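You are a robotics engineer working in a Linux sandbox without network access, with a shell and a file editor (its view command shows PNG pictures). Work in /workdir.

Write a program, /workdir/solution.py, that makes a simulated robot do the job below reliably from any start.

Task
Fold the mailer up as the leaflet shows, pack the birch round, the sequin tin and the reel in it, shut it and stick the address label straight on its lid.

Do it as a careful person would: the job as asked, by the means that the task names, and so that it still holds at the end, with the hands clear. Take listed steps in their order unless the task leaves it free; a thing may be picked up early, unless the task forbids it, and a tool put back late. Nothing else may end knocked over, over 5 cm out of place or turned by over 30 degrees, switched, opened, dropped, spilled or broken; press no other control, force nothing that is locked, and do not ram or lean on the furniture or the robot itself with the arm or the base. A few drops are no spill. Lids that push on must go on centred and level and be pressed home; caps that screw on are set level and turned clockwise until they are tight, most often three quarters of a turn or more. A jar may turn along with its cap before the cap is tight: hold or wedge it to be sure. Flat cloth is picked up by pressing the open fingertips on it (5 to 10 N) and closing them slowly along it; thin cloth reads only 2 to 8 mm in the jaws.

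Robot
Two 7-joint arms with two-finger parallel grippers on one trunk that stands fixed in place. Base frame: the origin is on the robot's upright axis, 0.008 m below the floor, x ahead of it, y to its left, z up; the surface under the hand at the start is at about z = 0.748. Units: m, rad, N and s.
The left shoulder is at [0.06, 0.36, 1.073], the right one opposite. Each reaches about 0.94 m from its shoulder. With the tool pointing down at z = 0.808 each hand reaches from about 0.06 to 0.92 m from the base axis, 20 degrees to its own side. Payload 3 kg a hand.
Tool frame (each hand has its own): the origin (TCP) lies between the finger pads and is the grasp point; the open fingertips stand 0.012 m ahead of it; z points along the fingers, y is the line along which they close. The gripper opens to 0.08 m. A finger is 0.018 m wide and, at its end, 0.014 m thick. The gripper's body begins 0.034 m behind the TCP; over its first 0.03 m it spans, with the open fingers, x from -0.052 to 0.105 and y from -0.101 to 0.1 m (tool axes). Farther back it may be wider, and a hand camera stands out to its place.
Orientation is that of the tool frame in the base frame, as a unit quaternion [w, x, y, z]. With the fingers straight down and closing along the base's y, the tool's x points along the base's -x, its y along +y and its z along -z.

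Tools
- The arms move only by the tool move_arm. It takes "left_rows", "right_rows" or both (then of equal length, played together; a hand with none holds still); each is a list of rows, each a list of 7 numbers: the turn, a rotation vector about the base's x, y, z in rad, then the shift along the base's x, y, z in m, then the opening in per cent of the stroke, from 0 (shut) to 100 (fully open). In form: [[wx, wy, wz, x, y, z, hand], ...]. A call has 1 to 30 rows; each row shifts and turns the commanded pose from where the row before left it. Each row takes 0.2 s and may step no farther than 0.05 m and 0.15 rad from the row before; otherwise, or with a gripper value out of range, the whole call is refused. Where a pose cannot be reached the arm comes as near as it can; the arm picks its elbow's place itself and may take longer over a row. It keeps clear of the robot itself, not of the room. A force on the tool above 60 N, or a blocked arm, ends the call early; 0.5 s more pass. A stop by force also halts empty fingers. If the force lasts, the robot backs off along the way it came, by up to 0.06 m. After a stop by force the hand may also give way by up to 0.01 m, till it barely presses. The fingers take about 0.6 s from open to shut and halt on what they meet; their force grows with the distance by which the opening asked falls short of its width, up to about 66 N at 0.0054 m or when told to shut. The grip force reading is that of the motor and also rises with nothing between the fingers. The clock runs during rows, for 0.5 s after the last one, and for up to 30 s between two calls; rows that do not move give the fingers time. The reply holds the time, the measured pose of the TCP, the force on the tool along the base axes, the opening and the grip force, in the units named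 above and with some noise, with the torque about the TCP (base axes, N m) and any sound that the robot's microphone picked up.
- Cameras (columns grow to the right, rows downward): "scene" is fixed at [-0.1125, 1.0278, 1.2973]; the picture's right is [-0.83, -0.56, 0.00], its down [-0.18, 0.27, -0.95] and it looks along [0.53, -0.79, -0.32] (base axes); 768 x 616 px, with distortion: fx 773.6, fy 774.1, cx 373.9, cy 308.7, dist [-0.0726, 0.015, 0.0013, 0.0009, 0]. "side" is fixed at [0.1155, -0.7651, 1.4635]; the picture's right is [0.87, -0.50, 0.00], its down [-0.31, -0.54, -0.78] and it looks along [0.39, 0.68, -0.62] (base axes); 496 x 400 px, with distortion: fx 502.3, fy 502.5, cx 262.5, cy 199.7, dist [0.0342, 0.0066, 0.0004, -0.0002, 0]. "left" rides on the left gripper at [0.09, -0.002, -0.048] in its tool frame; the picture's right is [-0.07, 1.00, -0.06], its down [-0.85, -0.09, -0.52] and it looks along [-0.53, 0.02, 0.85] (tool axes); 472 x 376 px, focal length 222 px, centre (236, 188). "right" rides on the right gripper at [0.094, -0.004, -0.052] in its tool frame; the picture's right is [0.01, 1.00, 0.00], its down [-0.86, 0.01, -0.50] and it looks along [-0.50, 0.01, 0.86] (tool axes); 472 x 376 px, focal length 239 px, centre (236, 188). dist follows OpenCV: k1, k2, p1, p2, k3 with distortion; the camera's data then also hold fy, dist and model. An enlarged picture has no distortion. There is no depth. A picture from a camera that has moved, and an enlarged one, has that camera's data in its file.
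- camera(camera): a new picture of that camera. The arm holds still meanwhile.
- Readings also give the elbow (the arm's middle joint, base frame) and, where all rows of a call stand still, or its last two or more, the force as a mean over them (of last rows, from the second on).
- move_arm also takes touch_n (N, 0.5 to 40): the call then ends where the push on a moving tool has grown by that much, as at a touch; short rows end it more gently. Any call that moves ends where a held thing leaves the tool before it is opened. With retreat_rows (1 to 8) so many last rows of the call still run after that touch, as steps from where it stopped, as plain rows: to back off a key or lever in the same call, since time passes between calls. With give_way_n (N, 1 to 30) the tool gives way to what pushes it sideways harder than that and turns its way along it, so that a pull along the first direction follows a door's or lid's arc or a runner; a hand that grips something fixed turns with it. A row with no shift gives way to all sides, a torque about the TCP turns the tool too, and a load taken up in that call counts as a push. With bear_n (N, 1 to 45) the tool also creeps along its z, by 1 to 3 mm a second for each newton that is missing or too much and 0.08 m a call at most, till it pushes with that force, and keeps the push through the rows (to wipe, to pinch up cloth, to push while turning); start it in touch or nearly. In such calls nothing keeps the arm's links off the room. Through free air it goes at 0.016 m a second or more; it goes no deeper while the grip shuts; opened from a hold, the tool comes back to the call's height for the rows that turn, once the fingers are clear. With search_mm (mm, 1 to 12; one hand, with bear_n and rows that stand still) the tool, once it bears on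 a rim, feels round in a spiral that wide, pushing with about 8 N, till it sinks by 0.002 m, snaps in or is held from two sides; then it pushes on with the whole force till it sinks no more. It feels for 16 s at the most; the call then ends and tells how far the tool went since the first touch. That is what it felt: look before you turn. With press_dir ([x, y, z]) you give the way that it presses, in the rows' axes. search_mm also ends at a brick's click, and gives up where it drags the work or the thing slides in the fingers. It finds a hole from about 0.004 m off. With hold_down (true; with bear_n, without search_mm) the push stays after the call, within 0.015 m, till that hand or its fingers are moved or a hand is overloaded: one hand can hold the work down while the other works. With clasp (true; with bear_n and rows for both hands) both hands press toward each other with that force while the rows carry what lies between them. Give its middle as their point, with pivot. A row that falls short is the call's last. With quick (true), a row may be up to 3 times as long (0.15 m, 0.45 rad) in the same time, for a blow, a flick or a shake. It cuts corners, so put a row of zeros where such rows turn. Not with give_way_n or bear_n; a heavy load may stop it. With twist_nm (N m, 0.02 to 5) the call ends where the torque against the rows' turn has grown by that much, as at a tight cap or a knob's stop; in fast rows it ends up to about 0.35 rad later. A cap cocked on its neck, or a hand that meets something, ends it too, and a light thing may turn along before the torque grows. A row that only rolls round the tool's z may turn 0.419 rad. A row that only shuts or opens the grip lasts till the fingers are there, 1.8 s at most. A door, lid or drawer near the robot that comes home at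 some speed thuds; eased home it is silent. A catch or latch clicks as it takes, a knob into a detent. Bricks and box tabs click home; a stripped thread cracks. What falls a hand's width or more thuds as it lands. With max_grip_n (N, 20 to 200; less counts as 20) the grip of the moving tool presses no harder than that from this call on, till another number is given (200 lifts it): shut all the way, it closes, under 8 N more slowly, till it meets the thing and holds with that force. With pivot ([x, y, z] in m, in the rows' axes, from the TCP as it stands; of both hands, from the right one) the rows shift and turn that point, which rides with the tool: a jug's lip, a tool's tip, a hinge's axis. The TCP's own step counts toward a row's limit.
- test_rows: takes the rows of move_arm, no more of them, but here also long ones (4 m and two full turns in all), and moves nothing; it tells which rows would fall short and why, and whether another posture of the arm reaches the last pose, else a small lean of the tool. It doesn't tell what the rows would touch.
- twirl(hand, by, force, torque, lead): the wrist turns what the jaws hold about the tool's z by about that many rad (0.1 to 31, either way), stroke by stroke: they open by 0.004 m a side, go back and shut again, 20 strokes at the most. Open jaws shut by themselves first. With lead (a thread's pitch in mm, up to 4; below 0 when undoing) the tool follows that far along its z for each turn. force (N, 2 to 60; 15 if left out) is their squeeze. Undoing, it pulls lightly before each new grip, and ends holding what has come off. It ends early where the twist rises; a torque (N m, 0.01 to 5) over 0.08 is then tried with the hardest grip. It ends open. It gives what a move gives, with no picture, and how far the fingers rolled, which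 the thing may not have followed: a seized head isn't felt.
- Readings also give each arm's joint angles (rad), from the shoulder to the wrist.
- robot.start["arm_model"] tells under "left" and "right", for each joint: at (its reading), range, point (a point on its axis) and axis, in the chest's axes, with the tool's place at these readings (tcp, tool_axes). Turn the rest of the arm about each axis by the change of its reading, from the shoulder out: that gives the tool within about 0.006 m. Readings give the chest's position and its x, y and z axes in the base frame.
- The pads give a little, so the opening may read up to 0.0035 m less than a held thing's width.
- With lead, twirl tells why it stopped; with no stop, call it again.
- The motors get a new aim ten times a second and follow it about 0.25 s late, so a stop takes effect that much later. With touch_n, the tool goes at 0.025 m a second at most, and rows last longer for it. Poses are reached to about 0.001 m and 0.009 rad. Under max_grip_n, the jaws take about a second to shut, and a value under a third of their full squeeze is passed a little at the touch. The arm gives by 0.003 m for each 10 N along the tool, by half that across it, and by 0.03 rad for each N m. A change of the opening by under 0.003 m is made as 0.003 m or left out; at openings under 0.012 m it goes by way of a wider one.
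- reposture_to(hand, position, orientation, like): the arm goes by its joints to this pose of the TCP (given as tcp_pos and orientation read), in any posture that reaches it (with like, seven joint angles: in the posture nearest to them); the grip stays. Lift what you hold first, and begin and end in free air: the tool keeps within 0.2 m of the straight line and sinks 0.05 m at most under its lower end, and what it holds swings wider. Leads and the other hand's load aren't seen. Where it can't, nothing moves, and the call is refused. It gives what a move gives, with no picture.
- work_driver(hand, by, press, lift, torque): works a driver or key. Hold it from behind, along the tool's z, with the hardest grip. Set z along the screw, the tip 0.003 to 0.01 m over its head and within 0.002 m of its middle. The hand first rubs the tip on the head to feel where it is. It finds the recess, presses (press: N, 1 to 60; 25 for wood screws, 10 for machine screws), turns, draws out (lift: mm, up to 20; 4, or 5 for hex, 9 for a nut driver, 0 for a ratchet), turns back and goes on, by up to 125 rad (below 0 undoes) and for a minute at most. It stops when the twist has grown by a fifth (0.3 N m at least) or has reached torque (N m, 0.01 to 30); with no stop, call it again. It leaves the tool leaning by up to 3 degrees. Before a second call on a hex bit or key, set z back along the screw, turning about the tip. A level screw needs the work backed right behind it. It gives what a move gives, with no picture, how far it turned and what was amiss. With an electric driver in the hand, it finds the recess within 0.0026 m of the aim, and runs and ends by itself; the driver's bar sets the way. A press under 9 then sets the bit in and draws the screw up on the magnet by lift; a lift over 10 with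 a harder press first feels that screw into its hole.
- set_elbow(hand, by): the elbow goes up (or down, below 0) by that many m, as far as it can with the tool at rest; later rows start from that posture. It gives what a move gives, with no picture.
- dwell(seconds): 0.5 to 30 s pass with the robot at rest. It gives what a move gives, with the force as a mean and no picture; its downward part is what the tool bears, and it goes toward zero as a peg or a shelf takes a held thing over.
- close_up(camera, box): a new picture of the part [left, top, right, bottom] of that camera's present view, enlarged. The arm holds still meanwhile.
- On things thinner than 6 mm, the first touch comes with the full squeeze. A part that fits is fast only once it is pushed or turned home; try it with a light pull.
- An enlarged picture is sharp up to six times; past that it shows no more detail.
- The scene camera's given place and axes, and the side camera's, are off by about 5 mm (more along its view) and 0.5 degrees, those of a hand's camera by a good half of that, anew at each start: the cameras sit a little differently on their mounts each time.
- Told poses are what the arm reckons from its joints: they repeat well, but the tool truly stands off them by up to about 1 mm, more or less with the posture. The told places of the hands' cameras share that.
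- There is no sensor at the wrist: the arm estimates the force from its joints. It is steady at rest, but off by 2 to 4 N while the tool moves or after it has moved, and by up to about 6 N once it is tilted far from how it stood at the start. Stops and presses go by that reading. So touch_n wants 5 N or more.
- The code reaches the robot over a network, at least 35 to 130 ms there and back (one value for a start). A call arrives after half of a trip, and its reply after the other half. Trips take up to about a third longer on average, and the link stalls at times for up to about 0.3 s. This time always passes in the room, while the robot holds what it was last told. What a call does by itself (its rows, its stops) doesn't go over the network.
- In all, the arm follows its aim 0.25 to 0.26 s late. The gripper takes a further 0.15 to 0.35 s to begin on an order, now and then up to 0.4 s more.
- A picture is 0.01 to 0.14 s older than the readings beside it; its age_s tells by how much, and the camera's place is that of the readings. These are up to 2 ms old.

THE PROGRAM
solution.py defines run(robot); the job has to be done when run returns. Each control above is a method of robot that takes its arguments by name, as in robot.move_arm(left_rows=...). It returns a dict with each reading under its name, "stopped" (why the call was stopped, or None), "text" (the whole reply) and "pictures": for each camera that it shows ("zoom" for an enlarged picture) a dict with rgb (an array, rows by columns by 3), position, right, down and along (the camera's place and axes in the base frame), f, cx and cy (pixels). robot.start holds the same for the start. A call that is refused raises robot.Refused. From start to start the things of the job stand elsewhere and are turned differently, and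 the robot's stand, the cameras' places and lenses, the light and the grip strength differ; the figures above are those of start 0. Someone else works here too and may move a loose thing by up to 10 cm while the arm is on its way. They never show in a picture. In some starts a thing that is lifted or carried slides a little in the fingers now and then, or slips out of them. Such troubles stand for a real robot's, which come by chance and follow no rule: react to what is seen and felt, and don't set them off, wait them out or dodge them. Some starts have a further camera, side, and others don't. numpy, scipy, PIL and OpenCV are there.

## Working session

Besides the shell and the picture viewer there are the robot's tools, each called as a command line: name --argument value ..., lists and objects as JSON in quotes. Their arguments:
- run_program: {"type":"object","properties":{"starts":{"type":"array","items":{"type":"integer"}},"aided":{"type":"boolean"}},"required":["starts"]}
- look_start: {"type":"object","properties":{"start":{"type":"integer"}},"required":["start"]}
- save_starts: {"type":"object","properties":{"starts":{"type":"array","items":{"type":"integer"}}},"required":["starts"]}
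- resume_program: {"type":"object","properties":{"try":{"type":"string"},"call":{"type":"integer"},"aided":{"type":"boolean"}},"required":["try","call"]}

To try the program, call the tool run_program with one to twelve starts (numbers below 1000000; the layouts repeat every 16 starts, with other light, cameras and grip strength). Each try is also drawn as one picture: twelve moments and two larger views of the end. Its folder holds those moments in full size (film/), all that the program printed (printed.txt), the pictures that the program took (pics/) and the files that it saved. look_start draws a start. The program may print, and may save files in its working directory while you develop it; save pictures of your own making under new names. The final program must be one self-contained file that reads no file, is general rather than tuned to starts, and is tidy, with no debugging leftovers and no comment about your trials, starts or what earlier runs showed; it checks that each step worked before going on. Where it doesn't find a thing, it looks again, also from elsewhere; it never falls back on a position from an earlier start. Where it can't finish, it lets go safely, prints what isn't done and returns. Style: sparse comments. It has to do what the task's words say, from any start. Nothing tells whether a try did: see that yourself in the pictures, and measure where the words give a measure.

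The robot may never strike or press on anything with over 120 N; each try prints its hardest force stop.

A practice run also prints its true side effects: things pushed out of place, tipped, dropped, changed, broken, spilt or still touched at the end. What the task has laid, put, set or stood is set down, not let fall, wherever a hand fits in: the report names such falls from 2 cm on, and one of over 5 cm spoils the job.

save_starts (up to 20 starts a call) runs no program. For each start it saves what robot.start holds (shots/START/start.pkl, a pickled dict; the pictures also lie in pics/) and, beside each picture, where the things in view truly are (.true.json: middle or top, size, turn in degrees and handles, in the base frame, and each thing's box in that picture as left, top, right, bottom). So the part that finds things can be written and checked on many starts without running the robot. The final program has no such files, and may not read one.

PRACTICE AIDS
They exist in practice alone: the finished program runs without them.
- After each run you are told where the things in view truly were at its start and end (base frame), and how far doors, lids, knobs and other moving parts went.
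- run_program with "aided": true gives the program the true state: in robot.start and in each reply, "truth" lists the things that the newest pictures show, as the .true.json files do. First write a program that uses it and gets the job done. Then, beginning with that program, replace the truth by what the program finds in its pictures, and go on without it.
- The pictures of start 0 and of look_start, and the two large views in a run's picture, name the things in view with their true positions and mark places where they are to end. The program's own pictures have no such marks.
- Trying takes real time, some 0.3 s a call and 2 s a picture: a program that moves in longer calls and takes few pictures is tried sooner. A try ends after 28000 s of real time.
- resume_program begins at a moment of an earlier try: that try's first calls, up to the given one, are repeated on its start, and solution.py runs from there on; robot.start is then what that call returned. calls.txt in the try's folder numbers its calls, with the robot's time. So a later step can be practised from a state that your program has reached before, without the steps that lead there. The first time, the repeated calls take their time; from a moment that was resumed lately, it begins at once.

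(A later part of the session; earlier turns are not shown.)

```bash
cd /workdir; cat src/60_folds.py src/65_label.py
```

```text
Hold = namedtuple("Hold", "side kind place")


def pinch(k, lean=8):
    """Holding the mailer by its standing front wall."""
    return Hold(k, "pinch", (k * 61, -61.5, 38, k * 90, 0, k * lean, 50))


def press(k, x, y, yaw, lean=0):
    """Holding the blank down with the open fingertips."""
    return Hold(k, "press", (x, y, 9, yaw, 0, lean, 80))


def needs_of(hold, poses, rests=(), room=()):
    held = tool(*hold.place)
    if hold.kind == "press":
        rests = [*rests] + [(held.p + k * 47 * held.R[:, 1])[:2] for k in SIDES]
    return Needs([(hold.side, held)] + [(-hold.side, pose) for pose in poses], rests, room)


def overbend(hand, behind, start, top):
    """Pushes a panel as far toward `top` as the arm can, lets the crease set and follows the panel back.

    Returns the angle that it reached, and that at which the finger is clear of the panel again.
    """
    angles = np.linspace(start, top, int((top - start) / 11) + 2)
    with suppress(FellShort):
        hand.go(*map(behind, angles), step=12)
    top = min(angles, key=lambda a: norm(behind(a).p - hand.here().p))
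    clear = 0.62 * top - 24
    hand.robot.dwell(seconds=8)
    hand.go(*map(behind, np.linspace(top, clear, 11)[1:]), step=15)
    return top, clear


class Crease:
    """Lifts a flat panel by its edge and bends it so far over that it springs back to `rest`."""

    def __init__(self, key, hold, hinge, width, yaws, top, rest, lean=0):
        self.key, self.hold, self.hinge, self.width = key, hold, np.array([*hinge, 0.0]), width
        self.yaws, self.top, self.rest, self.lean = yaws, top, rest, lean
        self.outward = PANELS[key].outward
        self.felt, self.touches = np.zeros(3), []
        self.start = self.edge(width + 6 + 30 * abs(self.outward[0]) * (yaws[1] != 0), 0)
        self.needs = needs_of(hold, [self.edge(width + 6, 0), self.behind(90), self.behind(top)])

    def edge(self, out, z, yaw=None, lean=0):
        """The pose with the back edge of a fingertip so far out from the hinge and so high."""
        R = turn(Z, self.yaws[0] if yaw is None else yaw) @ DOWN
        corner = -13 * R.T @ self.outward + [0, 0, TIP]
        R = turn(np.cross(Z, self.outward), lean) @ R
        return Pose(self.hinge + self.felt + out * self.outward + z * Z - R @ corner, R, 0)

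    def behind(self, a, yaw=None):
        r = self.width - 12
        return self.edge(r * cos(a) + 1.5 * sin(a), 1.5 + r * sin(a) - 1.5 * cos(a),
                         self.yaws[1] if yaw is None else yaw, self.lean * np.clip((a - 90) / 40, 0, 1))

    def lift(self, hand):
        """Presses on the cut edge and takes it up by friction, so that a finger fits under it."""
        w, self.felt = self.width, np.zeros(3)
        hand.go(self.edge(w + 6, 30), self.edge(w + 6, 7))
        touched = hand.go(self.edge(w + 6, -7), step=1.5, touch_n=8)
        if touched and hand.tip[2] > 2.2:
            raise Trouble("the finger came down on the card")
        if touched:
            self.touches.append(hand.frame.out(hand.tip))
        self.felt = Z * (max(hand.tip[2], -1.5) if touched else 0.3)
        hand.go(self.edge(w + 6, 0.4), self.edge(w - 7, 0.4), step=3, wait=1)
        short = (hand.frame.into(hand.measured().p) - self.edge(w, 0).p) @ self.outward + 0.7
        if abs(short) > 5:
            raise Trouble("the card's edge was not felt where it was seen")
        self.felt = self.felt + short * self.outward
        angles = [a for a in (2, 4, 6, 9, 12, 16, 20, 25, 30, 36, 42, 48, 55) if a < 45 or self.key[0] == "inner"]
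        arc = [self.edge((w - 7 + a / 25) * cos(a) + 1.2 * sin(a), 0.3 + (w - 7 + a / 15) * sin(a)) for a in angles]
        hand.go(*arc, step=12, wait=16)
        hand.go(*arc[-2:6:-1], self.edge(w + 5, w * sin(25)), step=12)

    def fold(self, hand, angle):
        if angle < 18:
            self.lift(hand)
        w = self.width
        under = [(w * cos(a) - 3 + a / 20, max(2.5, w * sin(a) - 12), np.interp(a, (45, 83), self.yaws))
                 for a in (12, 16, 20, 25, 30, 37, 45, 55, 65, 75, 83) if a >= min(angle - 22, 65)]
        low = under[0][1]
        hand.go(*[self.edge(*place) for place in ((w + 5, low + 22), (w + 5, low), *under)], self.behind(90), step=12)
        top, clear = overbend(hand, self.behind, 90, self.top)
        hand.go(self.edge((w - 12) * cos(clear) + 8, 140, self.yaws[1]))
        return top


class FrontEar:
    """Swings an ear of the standing front wall inward."""

    touches = ()

    def __init__(self, k):
        self.k, self.key, self.hold, self.top, self.rest = k, ("front ear", k), pinch(-k), 147, 86
        self.start = tool(k * 145, -106, 0)
        self.needs = needs_of(self.hold, [self.behind(a) for a in (-55, 0, self.top)])

    def behind(self, a, z=42):
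        clear = 1.5 + 13 * abs(sin(a)) + 9 * abs(cos(a))
        return tool(self.k * (95 + 42 * cos(a) + clear * sin(a)), -61.5 + 42 * sin(a) - clear * cos(a), z)

    def fold(self, hand, angle):
        hand.go(self.behind(-55, 80), self.behind(-55))
        top, clear = overbend(hand, self.behind, -45, self.top)
        hand.go(self.behind(clear, 80), tool(self.k * 160, -40, 140))
        return top


def front_creases():
    """The ways to make the first fold, which has to be done wherever the blank lies."""
    places = ((85, 33, 180), (120, 45, 162), (85, 100, 90), (60, 150, 90))
    return [Crease(("front", 0), press(-k, -k * u, v, -k * yaw), (k * x, -61.5), 69.5, (k * 90,) * 2, 160, 90)
            for (u, v, yaw), x, k in product(places, (70, 82), SIDES)]


def other_creases(first):
    """The remaining creases, beginning on side `first`."""
    holds = {first: press(-first, -first * 72, 105, -first * 90, -first * 12),
             -first: press(first, first * 45, 135, first * 90)}
    # The flap is left springy: pressing on the front wall, it keeps the lid shut.
    steps = [Crease(("flap", 0), holds[first], (first * 50, 250.5), 62, (first * 90,) * 2, 111, 63)]
    for k, hold in holds.items():
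        steps += [Crease(("wing", k), hold, (k * 87, 202), 60, (0, k * 90), 157, 93, 20),
                  Crease(("back ear", k), hold, (k * 95, 88), 57, (0, k * 90), 146, 86, 20),
                  Crease(("inner", k), pinch(-k), (k * 174, 0), 66, (0, 0), 92, 44),
                  FrontEar(k)]
    return steps


def wing_grip(k, wall, lid, gap=0, back=0):
    """The grip on a lid wing with the back wall and the lid at these angles to the table."""
    u, v = 31 + back * sin(25), 24 + back * cos(25)
    return tool(k * 87, 61.5 + 69 * cos(wall) + u * cos(lid) - v * sin(lid),
                1.5 + 69 * sin(wall) + u * sin(lid) + v * cos(lid), rx=lid - 25 - min(4, wall / 10), gap=gap)


class SideWall:
    """Rolls a side wall over the two ears and presses its tabs into the floor."""

    def __init__(self, k):
        self.k = k
        self.start = self.finger(238, 24)
        self.poses = [self.start, self.finger(190, 72, 32, lean=24), self.finger(70, 85)]
        self.rests = [(k * 95, -40), (k * 95, 40)]

    def finger(self, out, z, gap=0, back=13, lean=0):
        """The pose with the back (or, with back=0, the pad) of the inner finger at this place."""
        return tool(self.k * out, -12, z, ry=self.k * lean, gap=gap, jaw=self.k * (gap / 2 + back))

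    @staticmethod
    def face(outer, inner, along):
        """A point on the inner wall's outer face, with both walls at these angles to the table."""
        return np.array([98.5 + 69 * cos(outer) + 6.5 * cos(outer + 10) + along * cos(inner) + 1.5 * sin(inner),
                         1.5 + 69 * sin(outer) + 6.5 * sin(outer + 10) + along * sin(inner) - 1.5 * cos(inner)])

    def sweep(self, hand):
        """Creases the outer wall, so that it stands clear of the table."""
        poses = [self.finger(*(self.face(a, b, 66) + [1, -16] if b <= 90 else self.face(a, b, 50)))
                 for a, b in ((0, 35), (0, 45), (5, 60), (12, 75), (22, 90), (35, 110), (45, 121), (55, 132),
                              (63, 143))]
        hand.go(self.start)
        hand.go(*poses, step=10)
        hand.robot.dwell(seconds=3)
        hand.go(*poses[:4:-1], self.finger(205, 95), step=12)

    def roll(self, hand, bent):
        """One finger curls the inner wall in while the other backs the outer wall. Tells whether that went freely."""
        if bent < 62:
            push = [(198, 64)] + [self.face(a, b, 26) for a, b in ((26, 76), (32, 85), (42, 100), (55, 118), (68, 133),
                                                                  (80, 146), (91, 158))]
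        else:
            push = [(185, 36), (135, 38), (101, 55), (101, 80), (88, 81)]
        hand.go(self.finger(208, 110, 32, lean=24), wait=3)
        hand.go(*[self.finger(*p, 32, lean=24) for p in push], step=8)
        claw = ((81, 76, 32, 22), (78, 71, 26, 18), (75, 63, 26, 12), (74, 54, 27, 6), (74, 45, 27, 0),
                (75, 38, 27, 0), (80, 35, 22, 0), (85, 34, 16, 0))
        return not hand.squeeze(*[self.finger(out, z, gap, 0, lean) for out, z, gap, lean in claw], step=4, touch_n=30)

    def lock(self, hand):
        """Squeezes the double wall and presses it down with the palm. Tells whether its tabs clicked."""
        def astride(out, z, gap):
            return tool(self.k * out, -12, z, gap=gap)

        clicks = 0
        for _ in range(4):
            hand.squeeze(astride(95, 34, 0), wait=6, max_grip_n=200)
            if hand.width < 7:
                break
            hand.go(astride(97, 33, 14), *[astride(out, 33, 18) for out in (100, 103, 105)], wait=3)
            for z in range(16, -6, -2):
                if clicks < 2 and norm(hand.force) < 50:
                    hand.go(astride(108, z, 18), step=1.5, wait=2)
                    clicks += hand.reply["text"].count("click")
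            hand.go(astride(100, 34, 18), step=8)
            if clicks >= 2:
                hand.go(astride(95, 32, 16), astride(95, 2, 16), step=1.5, touch_n=36)
                break
        return clicks > 0


class Lid:
    """Draws the lid down with one finger while the other tucks the flap in behind the front wall."""

    def __init__(self, k):
        self.k = k
        self.hold = Hold(-k, "rest", (-k * 102, -2, 76, -k * 90, 0, -k * 37, 72))
        self.start = self.finger((60, 250), 80, 0)
        self.needs = needs_of(self.hold, [self.finger((195, 135), 80, -20), self.claw(51, 113), self.claw(66, 108)],
                              [(x, y) for x in (-95, 95) for y in (-50, 50)])

    def finger(self, at, gap, lean):
        """The pose with the pad of the far finger at y, z."""
        return tool(self.k * 10, *at, self.k * 90, rx=lean, gap=gap, jaw=-self.k * gap / 2)

    @staticmethod
    def face(a, along, off=1.5):
        return np.array([61.5 - along * sin(a) + off * cos(a), 70.5 + along * cos(a) + off * sin(a)])

    def claw(self, a, flap):
        far, b, down = self.face(a, 78), a + flap, np.interp(flap, (65, 105), (50, 36))
        near = self.face(a, 120, 0) + [-down * sin(b) + 1.5 * cos(b), down * cos(b) + 1.5 * sin(b)]
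        return self.finger(far, norm(far - near), bearing(far - near))

    def shut(self, hand, angle):
        draw = {-60: self.finger((172, 135), 80, -20)}
        draw.update({a: self.finger(self.face(a, 120) - [5, 15], 80, -20) for a in (-45, -35, -25)})
        draw.update({a: self.finger(self.face(a, 99), 80, -20) for a in (-10, 5, 20, 35)})
        first, *rest = [pose for a, pose in draw.items() if a >= min(angle - 20, 35)]
        hand.go(first._replace(p=first.p + [0, 23, 90]), first)
        hand.go(first, *rest, self.finger(self.face(42, 86), 80, -18), step=10)
        for angles in (((44, 65), (45, 78), (46, 90), (47, 100), (49, 108), (51, 113)),
                       ((55, 113), (59, 112), (63, 110), (66, 108))):
            if norm(hand.force) > 15:
                raise Trouble("the lid jams")
            hand.squeeze(*[self.claw(max(a, angle), flap) for a, flap in angles], step=4.5, wait=3)
        hand.squeeze(hand.here(gap=56), wait=2)
        hand.go(*[self.finger(self.face(68, 78), gap, lean) for gap, lean in ((60, 20), (70, 12), (80, 5))],
                *[self.finger(self.face(a, 78), 80, 0) for a in (72, 78, 84)], step=4, wait=1)
        self.wedge(hand)

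    @staticmethod
    def wedge(hand):
        """Presses the lid home and draws it forward, so that the front wall grips its flap."""
        hand.go(hand.here(z=60 - hand.tip[2]), step=2, touch_n=10)
        hand.go(hand.here(y=-5, z=-3), step=1, wait=3)


class Sticker:
    """Peels the label off its feeder by the overhanging end and lays it on the lid, far end first."""

    place = np.array([20, 1.5, 72])
    tab, tail, depth = 38, 76, 11

    def __init__(self, k, lean=35):
        self.k, self.lean = k, lean
        self.slope = 90 - 0.72 * lean
        self.hang = 103 * np.array([0, cos(self.slope - 2), -sin(self.slope - 2)])
        self.end = self.place + (self.tab + self.tail) / 2 * Y
        self.hover = self.grip(*self.end - self.hang + 22 * Z)
        self.watch = [Frame(*self.end[:2], -k * yaw).place(tool(0, -170, 215, rx=15, gap=80)) for yaw in (95, 128)]
        self.pins = [Frame(self.place[0] - k * 10, y, -k * 150).place(tool(0, 0, 86, rx=30)) for y in (42, 10)]
        self.behind = raised(self.pins[0]._replace(p=self.pins[0].p + 40 * Y), 115)
        self.needs = Needs([(k, self.hover), (k, self.grip(20, -80, 95))]
                           + [(-k, pose) for pose in (*self.watch, self.behind, *self.pins)])
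        self.reach = [self.grip(0, -65, 125, 30), self.under(0, 30, 12)]
        self.peel = [self.grip(0, y + 27 * (sin(35) - sin(lean)), z) for y, z in ((-29, 118), (-13, 147), (0, 195))]

    def grip(self, x, y, z, gap=0):
        """The leaning pose with the tip of the lower pad at this place."""
        return tool(x, y, z, self.k * 90, rx=self.lean, gap=gap, jaw=self.k * gap / 2)

    def under(self, a, gap=0, back=0):
        """The pose in which the lower pad props up the label's end at this angle."""
        return self.grip(0, (self.tab - self.tail) / 2 - self.tab * cos(a) + self.depth * sin(self.lean) - back,
                         LABEL.size[2] + self.tab * sin(a) - self.depth * cos(self.lean), gap)

    def take(self, hand):
        top = 90 - self.lean
        hand.go(*self.reach, step=15, wait=1)
        hand.go(*[self.under(a, 30) for a in np.linspace(0, top, 6)], step=3, wait=1)
        hand.squeeze(*[self.under(top, gap) for gap in np.linspace(30, 0, 11)], wait=5, max_grip_n=25)
        hand.go(*self.peel, step=5, wait=1)

    def measure(self, frame, views):
        """Where the hanging label's lower edge is, and by how much it is askew."""
        def shape(v):
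            R, along = turn(X, -v[4]) @ turn(Z, v[3]), np.linspace(-0.9, 0.9, 14)
            points = [(u * v[5], 0, 0) for u in along] + [(k * v[5], 32 * (u - 1), 0) for k in SIDES for u in along]
            return frame.out(v[:3] + points @ R.T), np.repeat([Y, -X, X], len(along), 0) @ (frame.R @ R).T

        start = np.r_[self.end + 22 * Z, 0, self.slope, LABEL.size[0] / 2]
        fitted, share = fit_shape(views, "white", shape, start, np.array([6, 8, 8, 6, 5, 1]), 12,
                                  frame.R @ turn(X, -self.slope) @ Z)
        if share < 0.4:
            raise Trouble("it is not seen in the fingers")
        return fitted[:3], fitted[3]

    def lay(self, hand, edge, skew):
        p, R, _ = self.hover
        straighten = turn(turn(X, -self.slope) @ Z, -skew)
        R, p = straighten @ R, straighten @ (p - edge)
        tip = p + TIP * R[:, 2]
        bend = tip + (norm(tip) - self.tail) * R[:, 2]
        steep = np.degrees(np.arctan2(bend[2], -bend[1]))
        arc = [(self.tail - 1 - sin(3 * a) / 2) * np.array([0, -cos(a), sin(a)]) - bend * [0, 1, 1]
               for a in np.linspace(steep, 2, 9)]
        hand.go(Pose(self.end + p + 10 * Z, R, 0), step=5, wait=4)
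        hand.go(*[Pose(self.end + p + shift, R, 0) for shift in arc], step=3.5, wait=3)

    def leave(self, hand, helper):
        """The glue holds on to the finger, so the helper pins the label down while it is drawn away."""
        with suppress(FellShort):
            helper.travel(hand.frame, self.behind, 115)
        for pin in self.pins:
            helper.rise(88)
            helper.go(raised(pin, 92), pin, step=12)
            helper.go(raised(pin, 66), step=1.5, touch_n=10)
        helper.bear(12)
        hand.open(28)
        hand.go(hand.here(y=-50), step=1.7)
        helper.go(helper.here(z=20), helper.here(y=60, z=80))
```

```bash
cd /workdir; cat src/70_job.py src/90_run.py
```

```text
class GiveUp(Exception):
    """A step failed too often."""


GOODS = {"birch round": (1, 0, -1), "sequin tin": (-0.3, -0.7, 1), "reel": (-0.5, 1, -0.5)}
SLOTS = np.array([(-42, -21, 13), (45, -24, -13), (3, 14, 0)])


class Job:
    def __init__(self, robot):
        self.hands = {k: Hand(robot, k) for k in SIDES}
        self.mailer = Mailer(500, 0, -90, 742)
        self.room = None
        self.hold = None
        self.view = None

    def attempt(self, what, action, *arguments, tries=4, keep_hold=False):
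        if self.room:
            self.room.shunned = []
        for again in range(tries):
            try:
                if again and not keep_hold:
                    self.recover()
                return action(*arguments)
            except Trouble as trouble:
                print(f"{what}: {trouble}")
                if self.room and isinstance(trouble, FellShort):
                    self.room.shunned.append(self.mailer.spot)
        raise GiveUp(what)

    def recover(self):
        self.let_go()
        if self.room:
            self.find_mailer()

    def let_go(self):
        """Opens both hands a little, lifts them straight off and parks them."""
        hands = sorted(self.hands.values(), key=lambda hand: bool(self.hold) and hand.side == self.hold.side)
        self.hold = None
        for hand in 2 * hands:
            hand.reply, hand.frame = hand.robot.dwell(seconds=0.5), self.mailer
            if hand.tip[2] < 200:
                with suppress(Trouble):
                    hand.loosen(min(80, hand.width + 15))
                    hand.rise(240)
        self.mailer.let_spring()
        for hand in hands:
            self.park(hand)

    @property
    def table(self):
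        return Frame(z=self.mailer.z)

    @property
    def headroom(self):
        return max(125, self.mailer.shape()[:, 2].max() + 35)

    def park(self, hand):
        pose = tool(400, self.mailer.spot[1] - hand.side * 340, 240, -90, gap=hand.aim.gap)
        if norm(self.table.place(pose).p - hand.aim.p) > 60:
            hand.travel(self.table, pose, self.headroom)
            if abs(hand.reading("joint angles")[2]) > 0.5:
                hand.reposture(pose)

    def look(self, hand):
        picture = hand.robot.camera(camera=hand.name)["pictures"][hand.name]
        return View(picture, hand, hand.measured(), self.hands[-hand.side].measured())

    def look_at(self, hand, point, heading, height):
        """A view of a point on the table, looking down and along `heading`."""
        at = np.array(point[:2]) + (90 - 0.35 * (height + 60)) * np.array([cos(heading), sin(heading)])
        arm = at - hand.shoulder[:2]
        at = hand.shoulder[:2] + unit(arm) * np.clip(norm(arm), 300, 730)
        hand.travel(self.table, tool(max(at[0], 330), at[1], height, heading - 90, gap=80), self.headroom)
        return self.look(hand)

    def nearest_hand(self, point):
        return min(self.hands.values(), key=lambda hand: norm(hand.shoulder[:2] - point[:2]))

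    def survey(self):
        self.attempt("finding the things", self.look_around, iter((0, 120, -120)))

    def look_around(self, shifts):
        """Finds the blank, calibrates the hands' cameras on it and maps what stands round it."""
        mailer, shift = self.mailer, next(shifts)
        views = [self.look_at(hand, (440, hand.aim.p[1] + shift), 0, 330) for hand in self.hands.values()]
        search_mailer(mailer, views, 400, 180)
        for k, hand in self.hands.items():
            self.park(self.hands[-k])
            views += [self.look_at(hand, mailer.out([0, 70, 0]), k * heading + shift / 10, height)
                      for heading, height in ((-50, 270), (20, 240), (100, 240))]
            hand.mount = np.zeros(6)
        fit_mailer(mailer, views, list(self.hands.values()))
        if min(fit_mailer(mailer, part) for part in (views[:3], views[3:6], views[6:])) < 0.55:
            raise Trouble("the blank is not seen in one place")
        middle = np.array([600, mailer.spot[1], mailer.z])
        foot = find_plate(views, LEAFLET_FOOT, middle, 700)
        if not foot:
            raise Trouble("the leaflet is not seen")
        behind = Block((*foot.out(400 * Y)[:2], foot.spot[2]), (460, 840, 0))
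        board, label = (find_plate(views, plate, middle, 700, behind) for plate in (BOARD, LABEL))
        label = self.inspect(LABEL, label.o if label else middle - 400 * Y)
        board = self.inspect(BOARD, board.o if board else middle + 400 * Y, views)
        self.room = Room(mailer, self.hands, {
            "board": Block(board.spot, np.maximum(board.size, (108, 262, 26))),
            "feeder": Block((*label.out([0, 15, 0])[:2], label.spot[2]), (120, 144, 77)),
            "leaflet": Block((*foot.out([0, 75, 0])[:2], foot.spot[2]), (425, 200, 265))})

    def inspect(self, plate, where, earlier=()):
        """Finds the board or the label from close by, and looks further round if it is not there."""
        hand = self.nearest_hand(where)
        self.park(self.hands[-hand.side])
        for height, dx in ((220, 0), (330, -80), (330, 100)):
            views = [self.look_at(hand, where + dx * X, hand.side * heading, height - lower)
                     for heading, lower in ((60, 0), (0, 40))]
            found = find_plate([*earlier, *views], plate, np.array([*where[:2], self.mailer.z]), height + 80)
            if found:
                return found
        raise Trouble("the board or the label is not seen")

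    def locate(self, views):
        """Updates the mailer's place and the angles of its panels."""
        mailer, guesses = self.mailer, [{}, *self.mailer.guesses(self.hold)]
        expected = best = (0.48, mailer.spot, dict(mailer.angles))
        for reach, guess in product((0, 140), guesses):
            if best[0] > (0.78 if guess else 0.65):
                break
            mailer.spot = expected[1]
            mailer.angles.update({**expected[2], **guess})
            if reach:
                search_mailer(mailer, views, reach, 40)
                search_mailer(mailer, views, reach, 40)
                fit_mailer(mailer, views)
            scan_angles(mailer, views)
            share = fit_mailer(mailer, views) - (0.14 if reach and len(views) == 1 else 0)
            if share > best[0]:
                best = share, mailer.spot, dict(mailer.angles)
        mailer.spot = best[1]
        mailer.angles.update(best[2])
        if best is expected:
            raise Trouble("the mailer does not look as expected")
        mailer.unsure = []

    def sight(self, hand):
        self.view = self.look(hand)
        self.locate([self.view])

    def find_mailer(self):
        views = []
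        for k, hand in self.hands.items():
            self.park(self.hands[-k])
            views.append(self.look_at(hand, self.mailer.out([k * 60, 0, 0]), k * 45, 260))
        self.locate(views)

    def approach(self, hand, pose, height=125, over=None):
        """Brings a hand over a pose on the mailer, and follows the mailer if it has moved."""
        for _ in range(3):
            hand.travel(self.mailer, raised(pose, height), over or self.headroom)
            before = self.mailer.out(pose.p)
            self.sight(hand)
            if norm(self.mailer.out(pose.p) - before) < 12:
                return hand.go(raised(pose, height))
        raise Trouble("the mailer does not stay in place")

    def release(self):
        if self.hold:
            hand, kind, self.hold = self.hands[self.hold.side], self.hold.kind, None
            if kind == "pinch":
                hand.loosen(30)
            hand.rise(max(125, hand.tip[2] + 90))

    def take(self, hold):
        """Takes this hold on the mailer, unless it is held so already."""
        if hold == self.hold:
            return
        hand, pose = self.hands[hold.side], tool(*hold.place)
        self.release()
        self.park(self.hands[-hold.side])
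        self.approach(hand, pose, 125 + self.mailer.angles["floor", 0])
        self.hold = hold
        if hold.kind == "pinch":
            self.pinch_front(hand, pose)
        else:
            hand.go(pose)
            hand.bear(25 if hold.kind == "press" else 38)

    def pinch_front(self, hand, pose):
        """Grips the front wall, guiding it upright first if it leans or the mailer has tipped back."""
        angles, poses = self.mailer.angles, []
        for tilt, wall in np.linspace((angles["floor", 0], angles["front", 0]), (0, 90), 6):
            depth = np.interp(abs(tilt + wall - 90), (0, 25, 55), (42 if angles["floor", 0] else 31, 35, 12))
            poses.append(pose._replace(p=pose.p + [0, 123 * (1 - cos(tilt)) - 69 * cos(tilt + wall),
                                                   123 * sin(tilt) + 69 * sin(tilt + wall) - 38 - depth]))
        hand.go(raised(poses[0], 125 + angles["floor", 0]), *poses, step=15)
        if not 1.2 < hand.close() < 5:
            raise Trouble("the front wall is not between the fingers")
        if angles["floor", 0]:
            angles["floor", 0] = 0
            self.mailer.expect({("lid", 0): -45} if self.mailer.locked else
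                               {("front", 0): 90, ("back", 0): 43, ("lid", 0): -45})

    def arrange(self, needs, hold=None, following=()):
        """Slides the mailer by its front wall to where a step can be done, and takes the hold for it."""
        for _ in range(3):
            goal, strain = self.room.best_spot(needs, following)
            if norm(goal - self.mailer.spot) > 1:
                self.slide(goal, hold)
            if hold:
                self.take(hold)
            else:
                self.release()
            if self.room.strain(self.mailer.spot, needs)[0] < min(strain + 1, 4):
                return
        raise Trouble("there is no room for the hands")

    def slide(self, goal, wanted):
        options = []
        for k in SIDES:
            hold = pinch(k, 12 if self.mailer.locked else 8)
            way, strain = self.room.way(goal, needs_of(hold, []))
            options.append((strain - 0.3 * (hold in (wanted, self.hold)), k, hold, way))
        _, k, hold, way = min(options)
        before = self.mailer.spot.copy()
        self.take(hold)
        self.park(self.hands[-k])
        if norm(self.mailer.spot - before) > 5:
            way, _ = self.room.way(goal, needs_of(hold, []))
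        hand = self.hands[k]
        grip, lifted = hand.here(), hand.here(z=2)
        if (way[-1][1] - before[1]) * k > 60:
            self.hands[-k].go(self.hands[-k].here(y=way[-1][1] - before[1]), step=45)
        hand.frame = self.table
        try:
            hand.go(*[Frame(*spot).place(lifted) for spot in (self.mailer.spot, *way)],
                    Frame(*way[-1]).place(grip), step=9, wait=1)
        finally:
            p, R, _ = hand.measured()
            yaw = attitude(R)[1] - attitude(grip.R)[1]
            self.mailer.spot = np.array([*(p - turn(Z, yaw) @ grip.p)[:2], wrap(yaw + 90) - 90])
            hand.frame = self.mailer
        if hand.width < 1.2:
            raise Trouble("the front wall slipped out of the fingers")

    def bend(self, step):
        hand, mailer = self.hands[-step.hold.side], self.mailer
        self.approach(hand, step.start)
        angle = mailer.angles[step.key]
        # The front wall's ears spring outward as it is bent over.
        mailer.expect({step.key: step.rest, **{key: -30 for key in PANELS if PANELS[key].parent == step.key}})
        missing = step.top - step.fold(hand, angle)
        mailer.angles[step.key] -= 0.62 * missing
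        for point in step.touches:
            self.room.touched(point)
        self.sight(hand)
        return missing

    def crease(self, step, following=()):
        for done in range(4):
            short = step.rest - self.mailer.angles[step.key]
            if short < 4:
                return
            if done == 3:
                raise Trouble("it does not stay up")
            if done and short < 30:
                step.top = min(170, step.top + short / 0.62)
            self.arrange(step.needs, step.hold, following)
            if self.bend(step) > 15 and self.mailer.angles[step.key] <= step.rest - 4:
                raise FellShort("the arm cannot bend it far enough")

    def first_crease(self):
        """The blank can only be slid by its front wall, so that is raised where it lies, as far as there is room."""
        steps, angles = front_creases(), self.mailer.angles
        if angles["front", 0] < 48:
            step = min(steps, key=lambda step: self.room.strain(self.mailer.spot, step.needs)[0])
            self.take(step.hold)
            self.level(self.hands[step.hold.side].tip[2] - CARD)
            self.bend(step)
        if angles["front", 0] < 48:
            raise Trouble("it does not stay up")
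        self.crease(min(steps[:2], key=lambda step: self.room.best_spot(step.needs)[1]))

    def level(self, error):
        """Corrects the table's height by touch; the cameras were calibrated against the old one."""
        if abs(error) > 12:
            raise Trouble("the holding hand is not on the blank")
        self.mailer.z += error
        for hand in self.hands.values():
            hand.mount[2] -= error

    def first_side(self, wall):
        """One hand raises the back wall by a lid wing and holds it while the other locks a side."""
        k, angles = wall.k, self.mailer.angles
        hand, holder = self.hands[k], self.hands[-k]
        self.arrange(self.first_side_needs(wall), pinch(k))
        now = self.slopes
        grip, clear = (wing_grip(-k, *now, 30, back) for back in (0, 58))
        self.approach(holder, clear, max(125, clear.p[2]))
        holder.go(clear, grip._replace(p=grip.p + 5 * Z))
        holder.go(grip._replace(gap=13), step=3, wait=3)
        if not 1.2 < holder.close() < 5:
            raise Trouble("the wing is not between the fingers")
        stages = [now] + [s for s in ((12, 15), (32, 30), (60, 35), (80, 30)) if s[0] > now[0]] + [(95, 10)]
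        angles["back", 0], angles["lid", 0] = 90, -53
        holder.go(*[wing_grip(-k, *s) for a, b in zip(stages, stages[1:]) for s in np.linspace(a, b, 6)[1:]], step=10)
        holder.robot.dwell(seconds=6)
        holder.go(*[wing_grip(-k, 95, lid) for lid in range(14, 43, 4)], step=10, wait=1)
        holder.bear(30, np.array([0, -sin(5), -cos(5)]))
        self.release()
        self.hold = Hold(-k, "pinch", None)
        self.lock(wall)
        self.release()
        angles["lid", 0] = -49
        self.park(holder)

    @property
    def slopes(self):
        return np.cumsum([self.mailer.angles["back", 0], self.mailer.angles["lid", 0]])

    def first_side_needs(self, wall):
        grips = raised(wing_grip(-wall.k, *self.slopes, back=58), 125), wing_grip(-wall.k, 91, 42)
        return Needs([(-wall.k, pose) for pose in grips] + [(wall.k, pose) for pose in wall.poses],
                     wall.rests + [(-wall.k * 87, 60)])

    def second_side(self, wall):
        hold = pinch(-wall.k, 12)
        self.arrange(needs_of(hold, wall.poses, wall.rests), hold)
        self.lock(wall)

    def lock(self, wall):
        hand, mailer = self.hands[wall.k], self.mailer
        outer, strip, inner, *ears = [(name, wall.k) for name in ("outer", "strip", "inner", "front ear", "back ear")]
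        for _ in range(3):
            self.approach(hand, wall.start)
            flat, bent = mailer.angles[outer] < 20, mailer.angles[strip] + mailer.angles[inner]
            mailer.expect({outer: 50, strip: 45, inner: 35})
            if flat:
                wall.sweep(hand)
            done = wall.roll(hand, bent) and wall.lock(hand)
            hand.loosen(max(20, hand.width))
            hand.rise(125)
            if done:
                angles, locked, unsure = dict(mailer.angles), mailer.locked, mailer.unsure
                mailer.lock(outer, strip, inner, *ears, ("front", 0), ("back", 0))
                with suppress(Trouble):
                    return self.sight(hand)
                mailer.angles.update(angles)
                mailer.locked, mailer.unsure = locked, unsure
        raise Trouble("the side wall does not lock")

    def fold(self):
        self.attempt("folding the front wall", self.first_crease)
        steps = min(map(other_creases, SIDES), key=lambda steps: self.room.best_spot(steps[0].needs)[1])
        for i, step in enumerate(steps):
            self.attempt(f"creasing the {step.key[0]}", self.crease, step, [s.needs for s in steps[i + 1:i + 4]])
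        wall = min(map(SideWall, SIDES), key=lambda wall: self.room.best_spot(self.first_side_needs(wall))[1])
        self.attempt("locking the first side wall", self.first_side, wall)
        self.attempt("locking the second side wall", self.second_side, SideWall(-wall.k))

    @property
    def sticker(self):
        return Sticker(self.nearest_hand(self.room.blocks["feeder"].o).side)

    def pack(self):
        for count, name in enumerate(GOODS, 1):
            self.attempt(f"packing the {name}", self.pack_one, GOODS[name], count, tries=6)

    def pack_one(self, colour, count):
        hand = self.nearest_hand(self.room.blocks["board"].o)
        needs = Needs([(hand.side, tool(x, y, 8, ry=lean, gap=70)) for x, y, lean in SLOTS],
                      PANELS["floor", 0].outline[:, :2], [(hand.side * 200, y, 0) for y in (-60, 50, 160)])
        if count == 1:
            self.arrange(needs._replace(also=self.choose_lid().needs))
        self.park(self.hands[-hand.side])
        free = self.free_slots(hand)
        if len(SLOTS) - len(free) < count:
            self.carry(hand, self.pick(hand, colour), *SLOTS[free[0]])
            if len(SLOTS) - len(self.free_slots(hand)) < count:
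                raise Trouble("it is not seen in the box")

    def clearance(self, hand):
        """How high a hand has to pass on its way to the box: low if the open lid is not in the way."""
        x, y, _ = self.mailer.into(hand.aim.p)
        return 95 if hand.side * x > 205 or y < 25 else self.headroom

    def free_slots(self, hand):
        """Looks into the box, and slides what lies astray there to a slot, out of the lid's way."""
        for _ in range(4):
            self.approach(hand, tool(0, 14, 0, gap=80), 135, abs(self.mailer.into(hand.aim.p)[0]) < 60 and 110)
            discs = [self.mailer.into(disc.top) for disc in find_discs([self.view], self.mailer.out(19 * Z), 130)]
            discs = np.reshape([(x, y) for x, y, _ in discs if abs(x) < 80 and abs(y) < 50][:len(SLOTS)], (-1, 2))
            astray = norm(discs[:, None] - SLOTS[:, :2], axis=2)
            pairs = list(zip(*linear_sum_assignment(astray ** 2)))
            worst = max(pairs, key=lambda pair: astray[pair], default=None)
            if not pairs or astray[worst] < 10:
                break
            hand.go(tool(*discs[worst[0]], 90), tool(*discs[worst[0]], 42))
            hand.go(tool(*discs[worst[0]], 14), step=2, touch_n=6)
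            hand.go(tool(*SLOTS[worst[1], :2], hand.tip[2]), step=3, bear_n=6, wait=1)
            hand.rise(110)
        return sorted(set(range(len(SLOTS))) - {slot for _, slot in pairs})

    def find_goods(self, hand):
        """The goods outside the box: on their board or, failing that, round it and round the box."""
        mailer, board = self.mailer, self.room.blocks["board"].o + self.mailer.z * Z
        for middle, height in ((board, 170), ((board + mailer.o) / 2, 260), (board, 320), (mailer.o - 100 * X, 280),
                               (mailer.o + hand.side * 100 * Y, 320)):
            views = [self.look_at(hand, middle, hand.side * heading, height) for heading in (60, -10)]
            discs = []
            for disc in [disc for top in (25, 16) for disc in find_discs(views, middle + top * Z, height + 60)]:
                outside = (abs(mailer.into(disc.top)[:2]) > (110, 75)).any()
                if outside and all(norm(disc.top - other.top) > 25 for other in discs):
                    discs.append(disc)
            if discs:
                return discs
        raise Trouble("it is not seen")

    def pick(self, hand, colour):
        """Takes the round thing that has most of this colour, and returns the pose of the grasp."""
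        mailer = self.mailer
        disc, *others = sorted(self.find_goods(hand), key=lambda disc: -disc.tone @ colour)
        x, y, top = self.table.into(disc.top)
        blocks = [Block((*other.top[:2], bearing(other.top - disc.top)), (2 * other.radius, other.radius, 26))
                  for other in others]
        blocks += [Block(mailer.spot, (200, 126, 72)), self.room.blocks["leaflet"], self.room.blocks["feeder"],
                   Block((*mailer.out(105 * Y)[:2], mailer.spot[2]), (178, 106, 200))]
        grasp = tool(0, 0, top - 9.5, gap=min(80, 2 * disc.radius + 24))
        spots = grid([x], [y], mailer.spot[2] + np.arange(-180, 180, 5))
        cost = self.room.arm_strain(spots, [(hand.side, grasp)]) + crowding(spots, hand_shape(grasp), blocks)
        yaw = spots[(cost + abs(spots[:, 2] - mailer.spot[2]) / 300).argmin(), 2]
        hand.travel(self.table, tool(x, y, top + 30, yaw, gap=80), min(hand.tip[2], self.headroom))
        near = find_discs([self.look(hand)], disc.top, 48)
        if not near or norm(near[0].top - disc.top) > 8:
            raise Trouble("it is no longer where it was")
        grasp = Frame(*(near[0].top + disc.top)[:2] / 2, yaw).place(grasp)
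        hand.go(raised(grasp, top + 8))
        if hand.go(grasp, step=5, touch_n=10) and hand.tip[2] > top - 5:
            raise Trouble("a finger came down on it")
        if not 32 < hand.close(25) < 66:
            raise Trouble("it is not between the fingers")
        return grasp

    def carry(self, hand, grasp, x, y, lean):
        width, over = hand.width, self.clearance(hand)
        try:
            hand.go(hand.here(z=30), step=10)
            hand.frame = self.mailer
            beside = np.clip(hand.here().p[0], -215, 215)
            hand.rise(over)
            hand.go(*hand.route(tool(beside, -30, over)), tool(x, -30, over, ry=lean), step=25)
            self.sight(hand)
            hand.go(tool(x, y, 90, ry=lean), tool(x, y, 45, ry=lean), step=12)
            hand.go(tool(x, y, 6, ry=lean), step=3, touch_n=6)
        except Trouble:
            if hand.width > 30 and hand.close(25) > 30:
                hand.travel(self.table, grasp._replace(p=grasp.p + 15 * Z, gap=0), self.headroom)
                hand.go(grasp._replace(gap=0), step=3, touch_n=8)
            raise
        hand.open(width + 9)
        hand.go(tool(x, y, 90, gap=width + 9), tool(x, y, 110, gap=width + 9))

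    def choose_lid(self):
        lids = [Lid(k) for k in SIDES]
        for lid in lids:
            lid.needs = lid.needs._replace(also=self.sticker.needs)
        return min(lids, key=lambda lid: self.room.strain(self.mailer.spot, lid.needs)[0] / 100
                   + self.room.best_spot(lid.needs)[1])

    def shut(self):
        self.attempt("shutting the lid", self.shut_lid)

    def shut_lid(self):
        lid, angles = self.choose_lid(), self.mailer.angles
        hand = self.hands[lid.k]
        if angles["lid", 0] < 68:
            self.arrange(lid.needs, lid.hold)
            self.approach(hand, lid.start, 250)
            angle = angles["lid", 0]
            self.mailer.expect({("lid", 0): 88, ("flap", 0): 90})
            lid.shut(hand, angle)
            hand.rise(150)
            self.release()
        self.seat_lid(hand)

    def seat_lid(self, hand):
        """Looks whether the lid stays shut, and wedges it again if it stands ajar."""
        self.park(self.hands[-hand.side])
        for _ in range(4):
            hand.travel(self.mailer, tool(hand.side * 70, 60, 200, hand.side * 90, gap=80), 150)
            self.mailer.expect({("lid", 0): 88})
            self.sight(hand)
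            if self.mailer.angles["lid", 0] < 45:
                break
            angle = lid_angle(self.mailer, self.view)
            if not angle or angle < 68:
                self.mailer.expect({("lid", 0): angle or 52, ("flap", 0): 55})
                break
            self.mailer.angles.update({("lid", 0): angle, ("flap", 0): 90})
            if angle > 86:
                return
            self.wedge_lid(hand)
        raise Trouble("the lid does not stay shut")

    def wedge_lid(self, hand):
        hand.travel(self.mailer, tool(-45, -20, 100, hand.side * 90), 150)
        hand.close()
        Lid.wedge(hand)

    def label(self):
        sticker = self.attempt("taking the label", self.take_label)
        self.lay_label(sticker)
        self.attempt("pressing the label down", self.press_label, sticker)

    def take_label(self):
        feeder = self.room.blocks["feeder"]
        hand, label = self.nearest_hand(feeder.o), self.inspect(LABEL, feeder.o)
        frame = Frame(*label.spot, self.mailer.z)
        hand.travel(frame, tool(0, -15, 135, hand.side * 90, gap=80), 150)
        label = find_plate([self.look(hand)], LABEL._replace(slack=(4, 4, 0.5)), frame.o, 110)
        if not label or norm(label.spot - frame.spot) > 8:
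            raise Trouble("it is no longer where it was")
        frame.spot = (frame.spot + label.spot) / 2
        for sticker in (Sticker(hand.side, lean) for lean in (35, 25, 15)):
            if hand.reaches(*sticker.reach, *sticker.peel):
                sticker.take(hand)
                left = find_plate([self.look(hand)], LABEL, frame.o, 110)
                if left and norm(left.spot - frame.spot) < 5:
                    raise Trouble("it is still on the feeder")
                return sticker
        raise Trouble("it is out of reach")

    def aim_label(self, sticker):
        """Holds the label over the lid while the other hand looks how it hangs."""
        hand, watcher = self.hands[sticker.k], self.hands[-sticker.k]
        self.park(watcher)
        hand.travel(self.mailer, tool(*sticker.place[:2], 215, sticker.k * 90), 215)
        hand.go(sticker.hover, step=10, wait=4)
        views, before = [], Frame(*self.mailer.spot, self.mailer.z)
        for pose in sticker.watch:
            watcher.travel(before, pose, 215)
            views.append(self.look(watcher))
        self.locate(views)
        if norm(self.mailer.spot - before.spot) > 15:
            raise Trouble("the mailer has moved")
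        return sticker.measure(before, views)

    def lay_label(self, sticker):
        hand = self.hands[sticker.k]
        hand.go(tool(0, 30, 215, sticker.k * 90))
        edge, skew = self.attempt("aiming the label", self.aim_label, sticker, tries=4, keep_hold=True)
        try:
            sticker.lay(hand, edge, skew)
            sticker.leave(hand, self.hands[-sticker.k])
        except Trouble as trouble:
            print(f"laying the label: {trouble}")
            self.recover()

    def press_label(self, sticker):
        hand = self.hands[sticker.k]
        self.park(self.hands[-sticker.k])
        self.approach(hand, tool(*sticker.place, gap=80), 150)
        for dy in (42, 0, -30, -46):
            dab = tool(*sticker.place + dy * Y, gap=28)
            hand.go(raised(dab, 115), raised(dab, 80))
            hand.go(raised(dab, 62), step=1.5, touch_n=8)
            hand.robot.dwell(seconds=1)
            hand.go(raised(dab, 115))
        self.wedge_lid(hand)
        self.seat_lid(hand)
        side = self.view
        self.approach(hand, tool(*sticker.place, gap=80), 190)
        label = find_plate([side, self.view], LABEL._replace(size=(76, 114, 72), slack=(4, 4, 1)), self.mailer.o, 140)
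        if not label or abs(wrap(label.spot[2] - self.mailer.spot[2], 180)) > 5:
            raise Trouble("it is not seen lying straight on the lid")


def run(robot):
    job = Job(robot)
    stages = [("find the things", job.survey), ("fold the mailer", job.fold), ("pack the goods", job.pack),
              ("shut the lid", job.shut), ("stick the label on", job.label)]
    try:
        while stages:
            stages[0][1]()
            del stages[0]
    except (GiveUp, Trouble, robot.Refused) as reason:
        print(f"Gave up at {reason}. Not done: {', '.join(name for name, _ in stages)}.")
    try:
        job.let_go()
    except (Trouble, robot.Refused) as reason:
        print(f"The hands could not be parked: {reason}")
```

```bash
cd /workdir; cat dev/tail.py; cat dev/l.sh dev/p.sh dev/res.sh dev/b.sh; cat dev/ov.py; cat runs/092_start147/printed.txt | tail -30
```

```text
# ---- development tail ----
import json, pickle, time, traceback, builtins
np.set_printoptions(precision=1, suppress=True, linewidth=220)
LOG = open("log.txt", "w")
TRUTH, FRESH, NCALL = {}, set(), [0]
def log(*a): builtins.print(NCALL[0], *a, file=LOG, flush=True)
def print(*a): log("PRINT", *a); builtins.print(*[str(x)[:150] for x in a])
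NAMES = {("front", 0): "front wall", ("back", 0): "back wall", ("lid", 0): "lid", ("flap", 0): "tuck flap"}
for _k, _s in ((-1, "left"), (1, "right")):
    for _a, _b in (("front ear", "front ear"), ("back ear", "back ear"), ("wing", "lid wing"), ("outer", "outer wall"), ("strip", "wall top"), ("inner", "inner wall")):
        NAMES[_a, _k] = f"{_s} {_b}"
AB = {k: "".join(w[0] for w in n.split()).upper() for k, n in NAMES.items()}
def note(r):
    for t in r.get("truth") or []:
        old = TRUTH.get(t["name"])
        if old and not t["name"].startswith("mailer") and "centre" in t and t["name"] in ("leaflet", "label feeder", "goods board") and norm(np.subtract(old["centre"], t["centre"])) > .0025:
            log("MOVED", t["name"], old["centre"], t["centre"])
        TRUTH[t["name"]] = t
    FRESH.clear(); FRESH.update(t["name"] for t in r.get("truth") or [])
def true_angles(): return {k: TRUTH["mailer " + n]["now"] for k, n in NAMES.items() if "mailer " + n in TRUTH}
def true_spot(n="mailer"): t = TRUTH[n]; return np.array([t["centre"][0] * 1e3, t["centre"][1] * 1e3, t["yaw"]])
DEFAULTS = {'arm_model': {'left': {'point': [[0.06, 0.36, 0.0]], 'range': [[-2.86234, 2.86234], [-1.72788, 1.72788], [-2.86234, 2.86234], [0.10472, 3.03687], [-2.86234, 2.86234], [-0.57596, 3.12414], [-3.64774, 2.07694]]}, 'right': {'point': [[0.06, -0.36, 0.0]], 'range': [[-2.86234, 2.86234], [-1.72788, 1.72788], [-2.86234, 2.86234], [0.10472, 3.03687], [-2.86234, 2.86234], [-0.57596, 3.12414], [-3.64774, 2.07694]]}}, 'chest position': [0, 0, 1.073]}
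class Spy:
    def __init__(s, robot): s.r, s.start, s.Refused, s.last, s.job = robot, {**DEFAULTS, **robot.start}, robot.Refused, {}, None; note(robot.start)
    def __getattr__(s, name):
        def call(**kw):
            r = getattr(s.r, name)(**kw); NCALL[0] += 1; note(r); s.reply = r
            if name in ("move_arm", "reposture_to"):
                h = [x for x in s.job.hands.values() if x.name + "_rows" in kw or kw.get("hand") == x.name][0]
                keep, h.reply = h.reply, r
                A = true_angles(); ch = " ".join(f"{AB[k]}={a:.0f}" for k, a in A.items() if abs(a - s.last.get(k, 0)) > 2.5)
                s.last.update({k: a for k, a in A.items() if abs(a - s.last.get(k, 0)) > 2.5})
                who = [f.name for f in traceback.extract_stack()[:-1] if f.name not in ("go", "<lambda>")][-1]
                extra = [l[:170] for l in r["text"].split("\n") if l.startswith("heard") or "out of reach" in l or l.startswith("stopped") and "as was asked" not in l]
                M = f'M{true_spot().astype(int)}t{TRUTH["mailer"]["tilt"]}' if "mailer" in TRUTH else ""
                log(f". {who} {h.name[0]}{h.tip} F{h.force.round().astype(int)} w{h.width:.1f}", M, ch, *extra, "q", h.reading("joint angles"))
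                h.reply = keep
            return r
        return call
_init, _look, _attempt = Job.__init__, Job.look, Job.attempt
def init(self, robot): _init(self, robot); robot.job = self
def state(j): return dict(spot=j.mailer.spot.copy(), z=j.mailer.z, angles=dict(j.mailer.angles), locked=set(j.mailer.locked), mounts={k: h.mount.copy() for k, h in j.hands.items()},
    hold=j.hold and tuple(j.hold), gaps={k: h.aim.gap for k, h in j.hands.items()}, room=j.room and (j.room.table.points, {n: (b.spot, b.size) for n, b in j.room.blocks.items()}))
def look(self, hand):
    v = _look(self, hand)
    pic = dict(hand.robot.reply["pictures"][hand.name]); pic["rgb"] = cv2.imencode(".png", np.asarray(pic["rgb"]))[1]
    pickle.dump(dict(picture=pic, side=hand.side, own=tuple(hand.measured()), other=tuple(self.hands[-hand.side].measured()), truth=dict(TRUTH), fresh=set(FRESH),
        who=[f.name for f in traceback.extract_stack()[-5:-1]], **state(self)), open(f"v{NCALL[0]:03d}.pkl", "wb"))
    return v
def attempt(self, what, *a, **k):
    log("==", what, f"cpu {time.process_time():.0f}"); STATES[NCALL[0]] = state(self); pickle.dump(STATES, open("states.pkl", "wb"))
    return _attempt(self, what, *a, **k)
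STATES = {}
_fit, _best, _way = fit_mailer, Room.best_spot, Room.way
def fit_mailer(m, views, hands=()):
    q = _fit(m, views, hands); A = true_angles()
    if "mailer" in TRUTH: log(f"  fit {q:.2f} err", np.r_[(m.spot - true_spot())[:2], wrap(m.spot[2] - true_spot()[2])], " ".join(f"{AB[k]}:{m.angles[k]:.0f}/{a:.0f}" for k, a in A.items() if abs(m.angles[k] - a) > 3 and "mailer " + NAMES[k] in FRESH))
    else: log(f"  fit {q:.2f}", m.spot, " ".join(f"{AB[k]}={a:.0f}" for k, a in m.angles.items() if a and k in AB and k not in m.locked))
    return q
def best(self, *a):
    r = _best(self, *a); log("  spot", r[0], f"{r[1]:.2f}", "stay" if norm(r[0] - self.mailer.spot) < 1 else ""); return r
def way(self, *a):
    r = _way(self, *a); log("  way", len(r[0]), f"{r[1]:.2f}"); return r
Room.best_spot, Room.way = best, way
Job.__init__, Job.look, Job.attempt = init, look, attempt
_run = run
def run(robot):
    try: main(Spy(robot))
    except Exception as e: log(traceback.format_exc()); raise SystemExit(repr(e)[:100])
    finally: json.dump(TRUTH, open("truth.json", "w")); log("end", f"cpu {time.process_time():.0f}")
main = _run
def restore(robot, st):
    j = Job(robot); m = j.mailer; m.spot, m.z = np.array(st["spot"]), st["z"]; m.angles.update(st["angles"]); m.locked = set(st["locked"])
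    for k, h in j.hands.items(): h.mount = np.array(st["mounts"][k]); h.frame = m; h.aim = h.aim._replace(gap=st["gaps"][k])
    j.hold = st["hold"] and Hold(*st["hold"])
    j.room = Room(m, j.hands, {n: Block(*b) for n, b in st["room"][1].items()}); T = np.array(st["room"][0])
    if T.shape[1] == 2: j.room.table = ConvexHull(T)
    return j
_discs, _plate, _measure = find_discs, find_plate, Sticker.measure
def find_discs(views, middle, half):
    r = _discs(views, middle, half); o = ""
    for d in r:
        o += f" | s{d.score:.2f} r{d.radius:.0f}"
        ts = [(norm(np.array(TRUTH[n]["centre"][:2]) * 1e3 - d.top[:2]), n) for n in GOODS if n in TRUTH]
        if ts and min(ts)[0] < 15: t = TRUTH[min(ts)[1]]; o += f" {min(ts)[1][:4]} {d.top - np.r_[t['centre'][:2], t['foot_top_z'][1]] * 1e3}"
        else: o += f" at {d.top.round()}"
    log("  discs", o); return r
def find_plate(views, plate, *a):
    r = _plate(views, plate, *a)
    log("  plate", plate.size, r and (r.spot - true_spot("address label") if plate.size[0] == 76 and "address label" in TRUTH else r.spot), r and r.size); return r
def measure(self, frame, views):
    r = _measure(self, frame, views); t = TRUTH.get("address label")
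    log("  hanging", r, t and (frame.into(np.array(t["centre"]) * 1e3), t["yaw"] - frame.spot[2], t["foot_top_z"][0] * 1e3 - frame.z)); return r
Sticker.measure = measure
_lid = lid_angle
def lid_angle(m, v):
    r = _lid(m, v); log("  lid", r, true_angles().get(("lid", 0))); return r
#!/bin/bash
# short view of a log: l.sh RUN [from [to]]; V=1 shows the moves too
f=$(ls -d /workdir/runs/$1* | head -1)/log.txt
awk -v a=${2:-0} -v b=${3:-99999} '($1+0>=a && $1+0<=b) || ($1!~/^[0-9]+$/ && b>9999)' $f | if [ -z "$V" ]; then grep -v '^[0-9]* \. .*t0  *q \[' | sed -E 's/^([0-9]+) \. ([a-z_]+) ([lr])\[.*\]t([0-9]+) /\1 \2 \3 t\4 /; s/ t0 / /'; else cat; fi | if [ -z "$Q" ]; then sed 's/ *q \[.*//'; else cat; fi | tr -s ' ' | sed 's/\[ /[/g'
#!/bin/bash
# p.sh RUN 'print pattern' before after : the log round the first such print
n=$(grep -m1 "PRINT.*$2" /workdir/runs/$1/log.txt | cut -d' ' -f1)
V=1 /workdir/dev/l.sh $1 $((n-$3)) $((n+${4:-0})) | grep -v " spot \| way " | sed -E 's/hand out of reach.*\(row [0-9]+://; s/stopped in row.*limit at/STOP/; s/\(the readings.*//' | cut -c1-${W:-150}
#!/bin/bash
# res.sh RUN CALL 'python statements using j' : builds a program that goes on from that state
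cd /workdir; python3 - "$1" "$2" "$3" <<'PY' | dev/b.sh
import sys,glob,pickle,base64,os
d=glob.glob(f'runs/{sys.argv[1]}*')[0]; n=int(sys.argv[2]); S=pickle.load(open(d+'/states.pkl','rb'))
st=S[n] if n in S else {k:v for k,v in pickle.load(open(f'{d}/v{n:03d}.pkl','rb')).items() if k in('spot','z','angles','locked','mounts','hold','gaps','room')}
print(f"import base64\ndef main(robot):\n    j = restore(robot, pickle.loads(base64.b64decode({base64.b64encode(pickle.dumps(st))!r})))\n    {sys.argv[3]}")
PY
#!/bin/bash
# builds solution.py with the development tail and whatever comes on stdin
cd /workdir; cat src/*.py dev/tail.py - > solution.py; python3 -m py_compile solution.py
# overlay: run, view numbers; 't' as first argument uses the truth
exec(open('dev/off.py').read())
a=sys.argv[1:]; t=a[0]=='t'; a=a[t:]; T=[]
for n in a[1:]:
    d=vw(a[0],int(n)); j=job_of(d); v=view_of(j,d)
    if t: set_true(j,d)
    print(n,d['who'],round(fit_mailer(j.mailer,[v]),2)); T.append(overlay(j,v,d,1.5 if len(a)<6 else 1))
save(T,min(len(T),2 if len(a)<6 else 3))
creasing the flap: stopped in row 3 (left hand): the force on the tool passed its limit at 60 N (the readings are from after the stop); the commanded 
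creasing the inner: stopped in row 7 (right hand): the force on the tool passed its limit at 60 N (the readings are from after the stop); the commande
shutting the lid: the lid does not stay shut
shutting the lid: the mailer does not look as expected
shutting the lid: the mailer does not look as expected
shutting the lid: the mailer does not look as expected
Gave up at shutting the lid. Not done: shut the lid, stick the label on.
```

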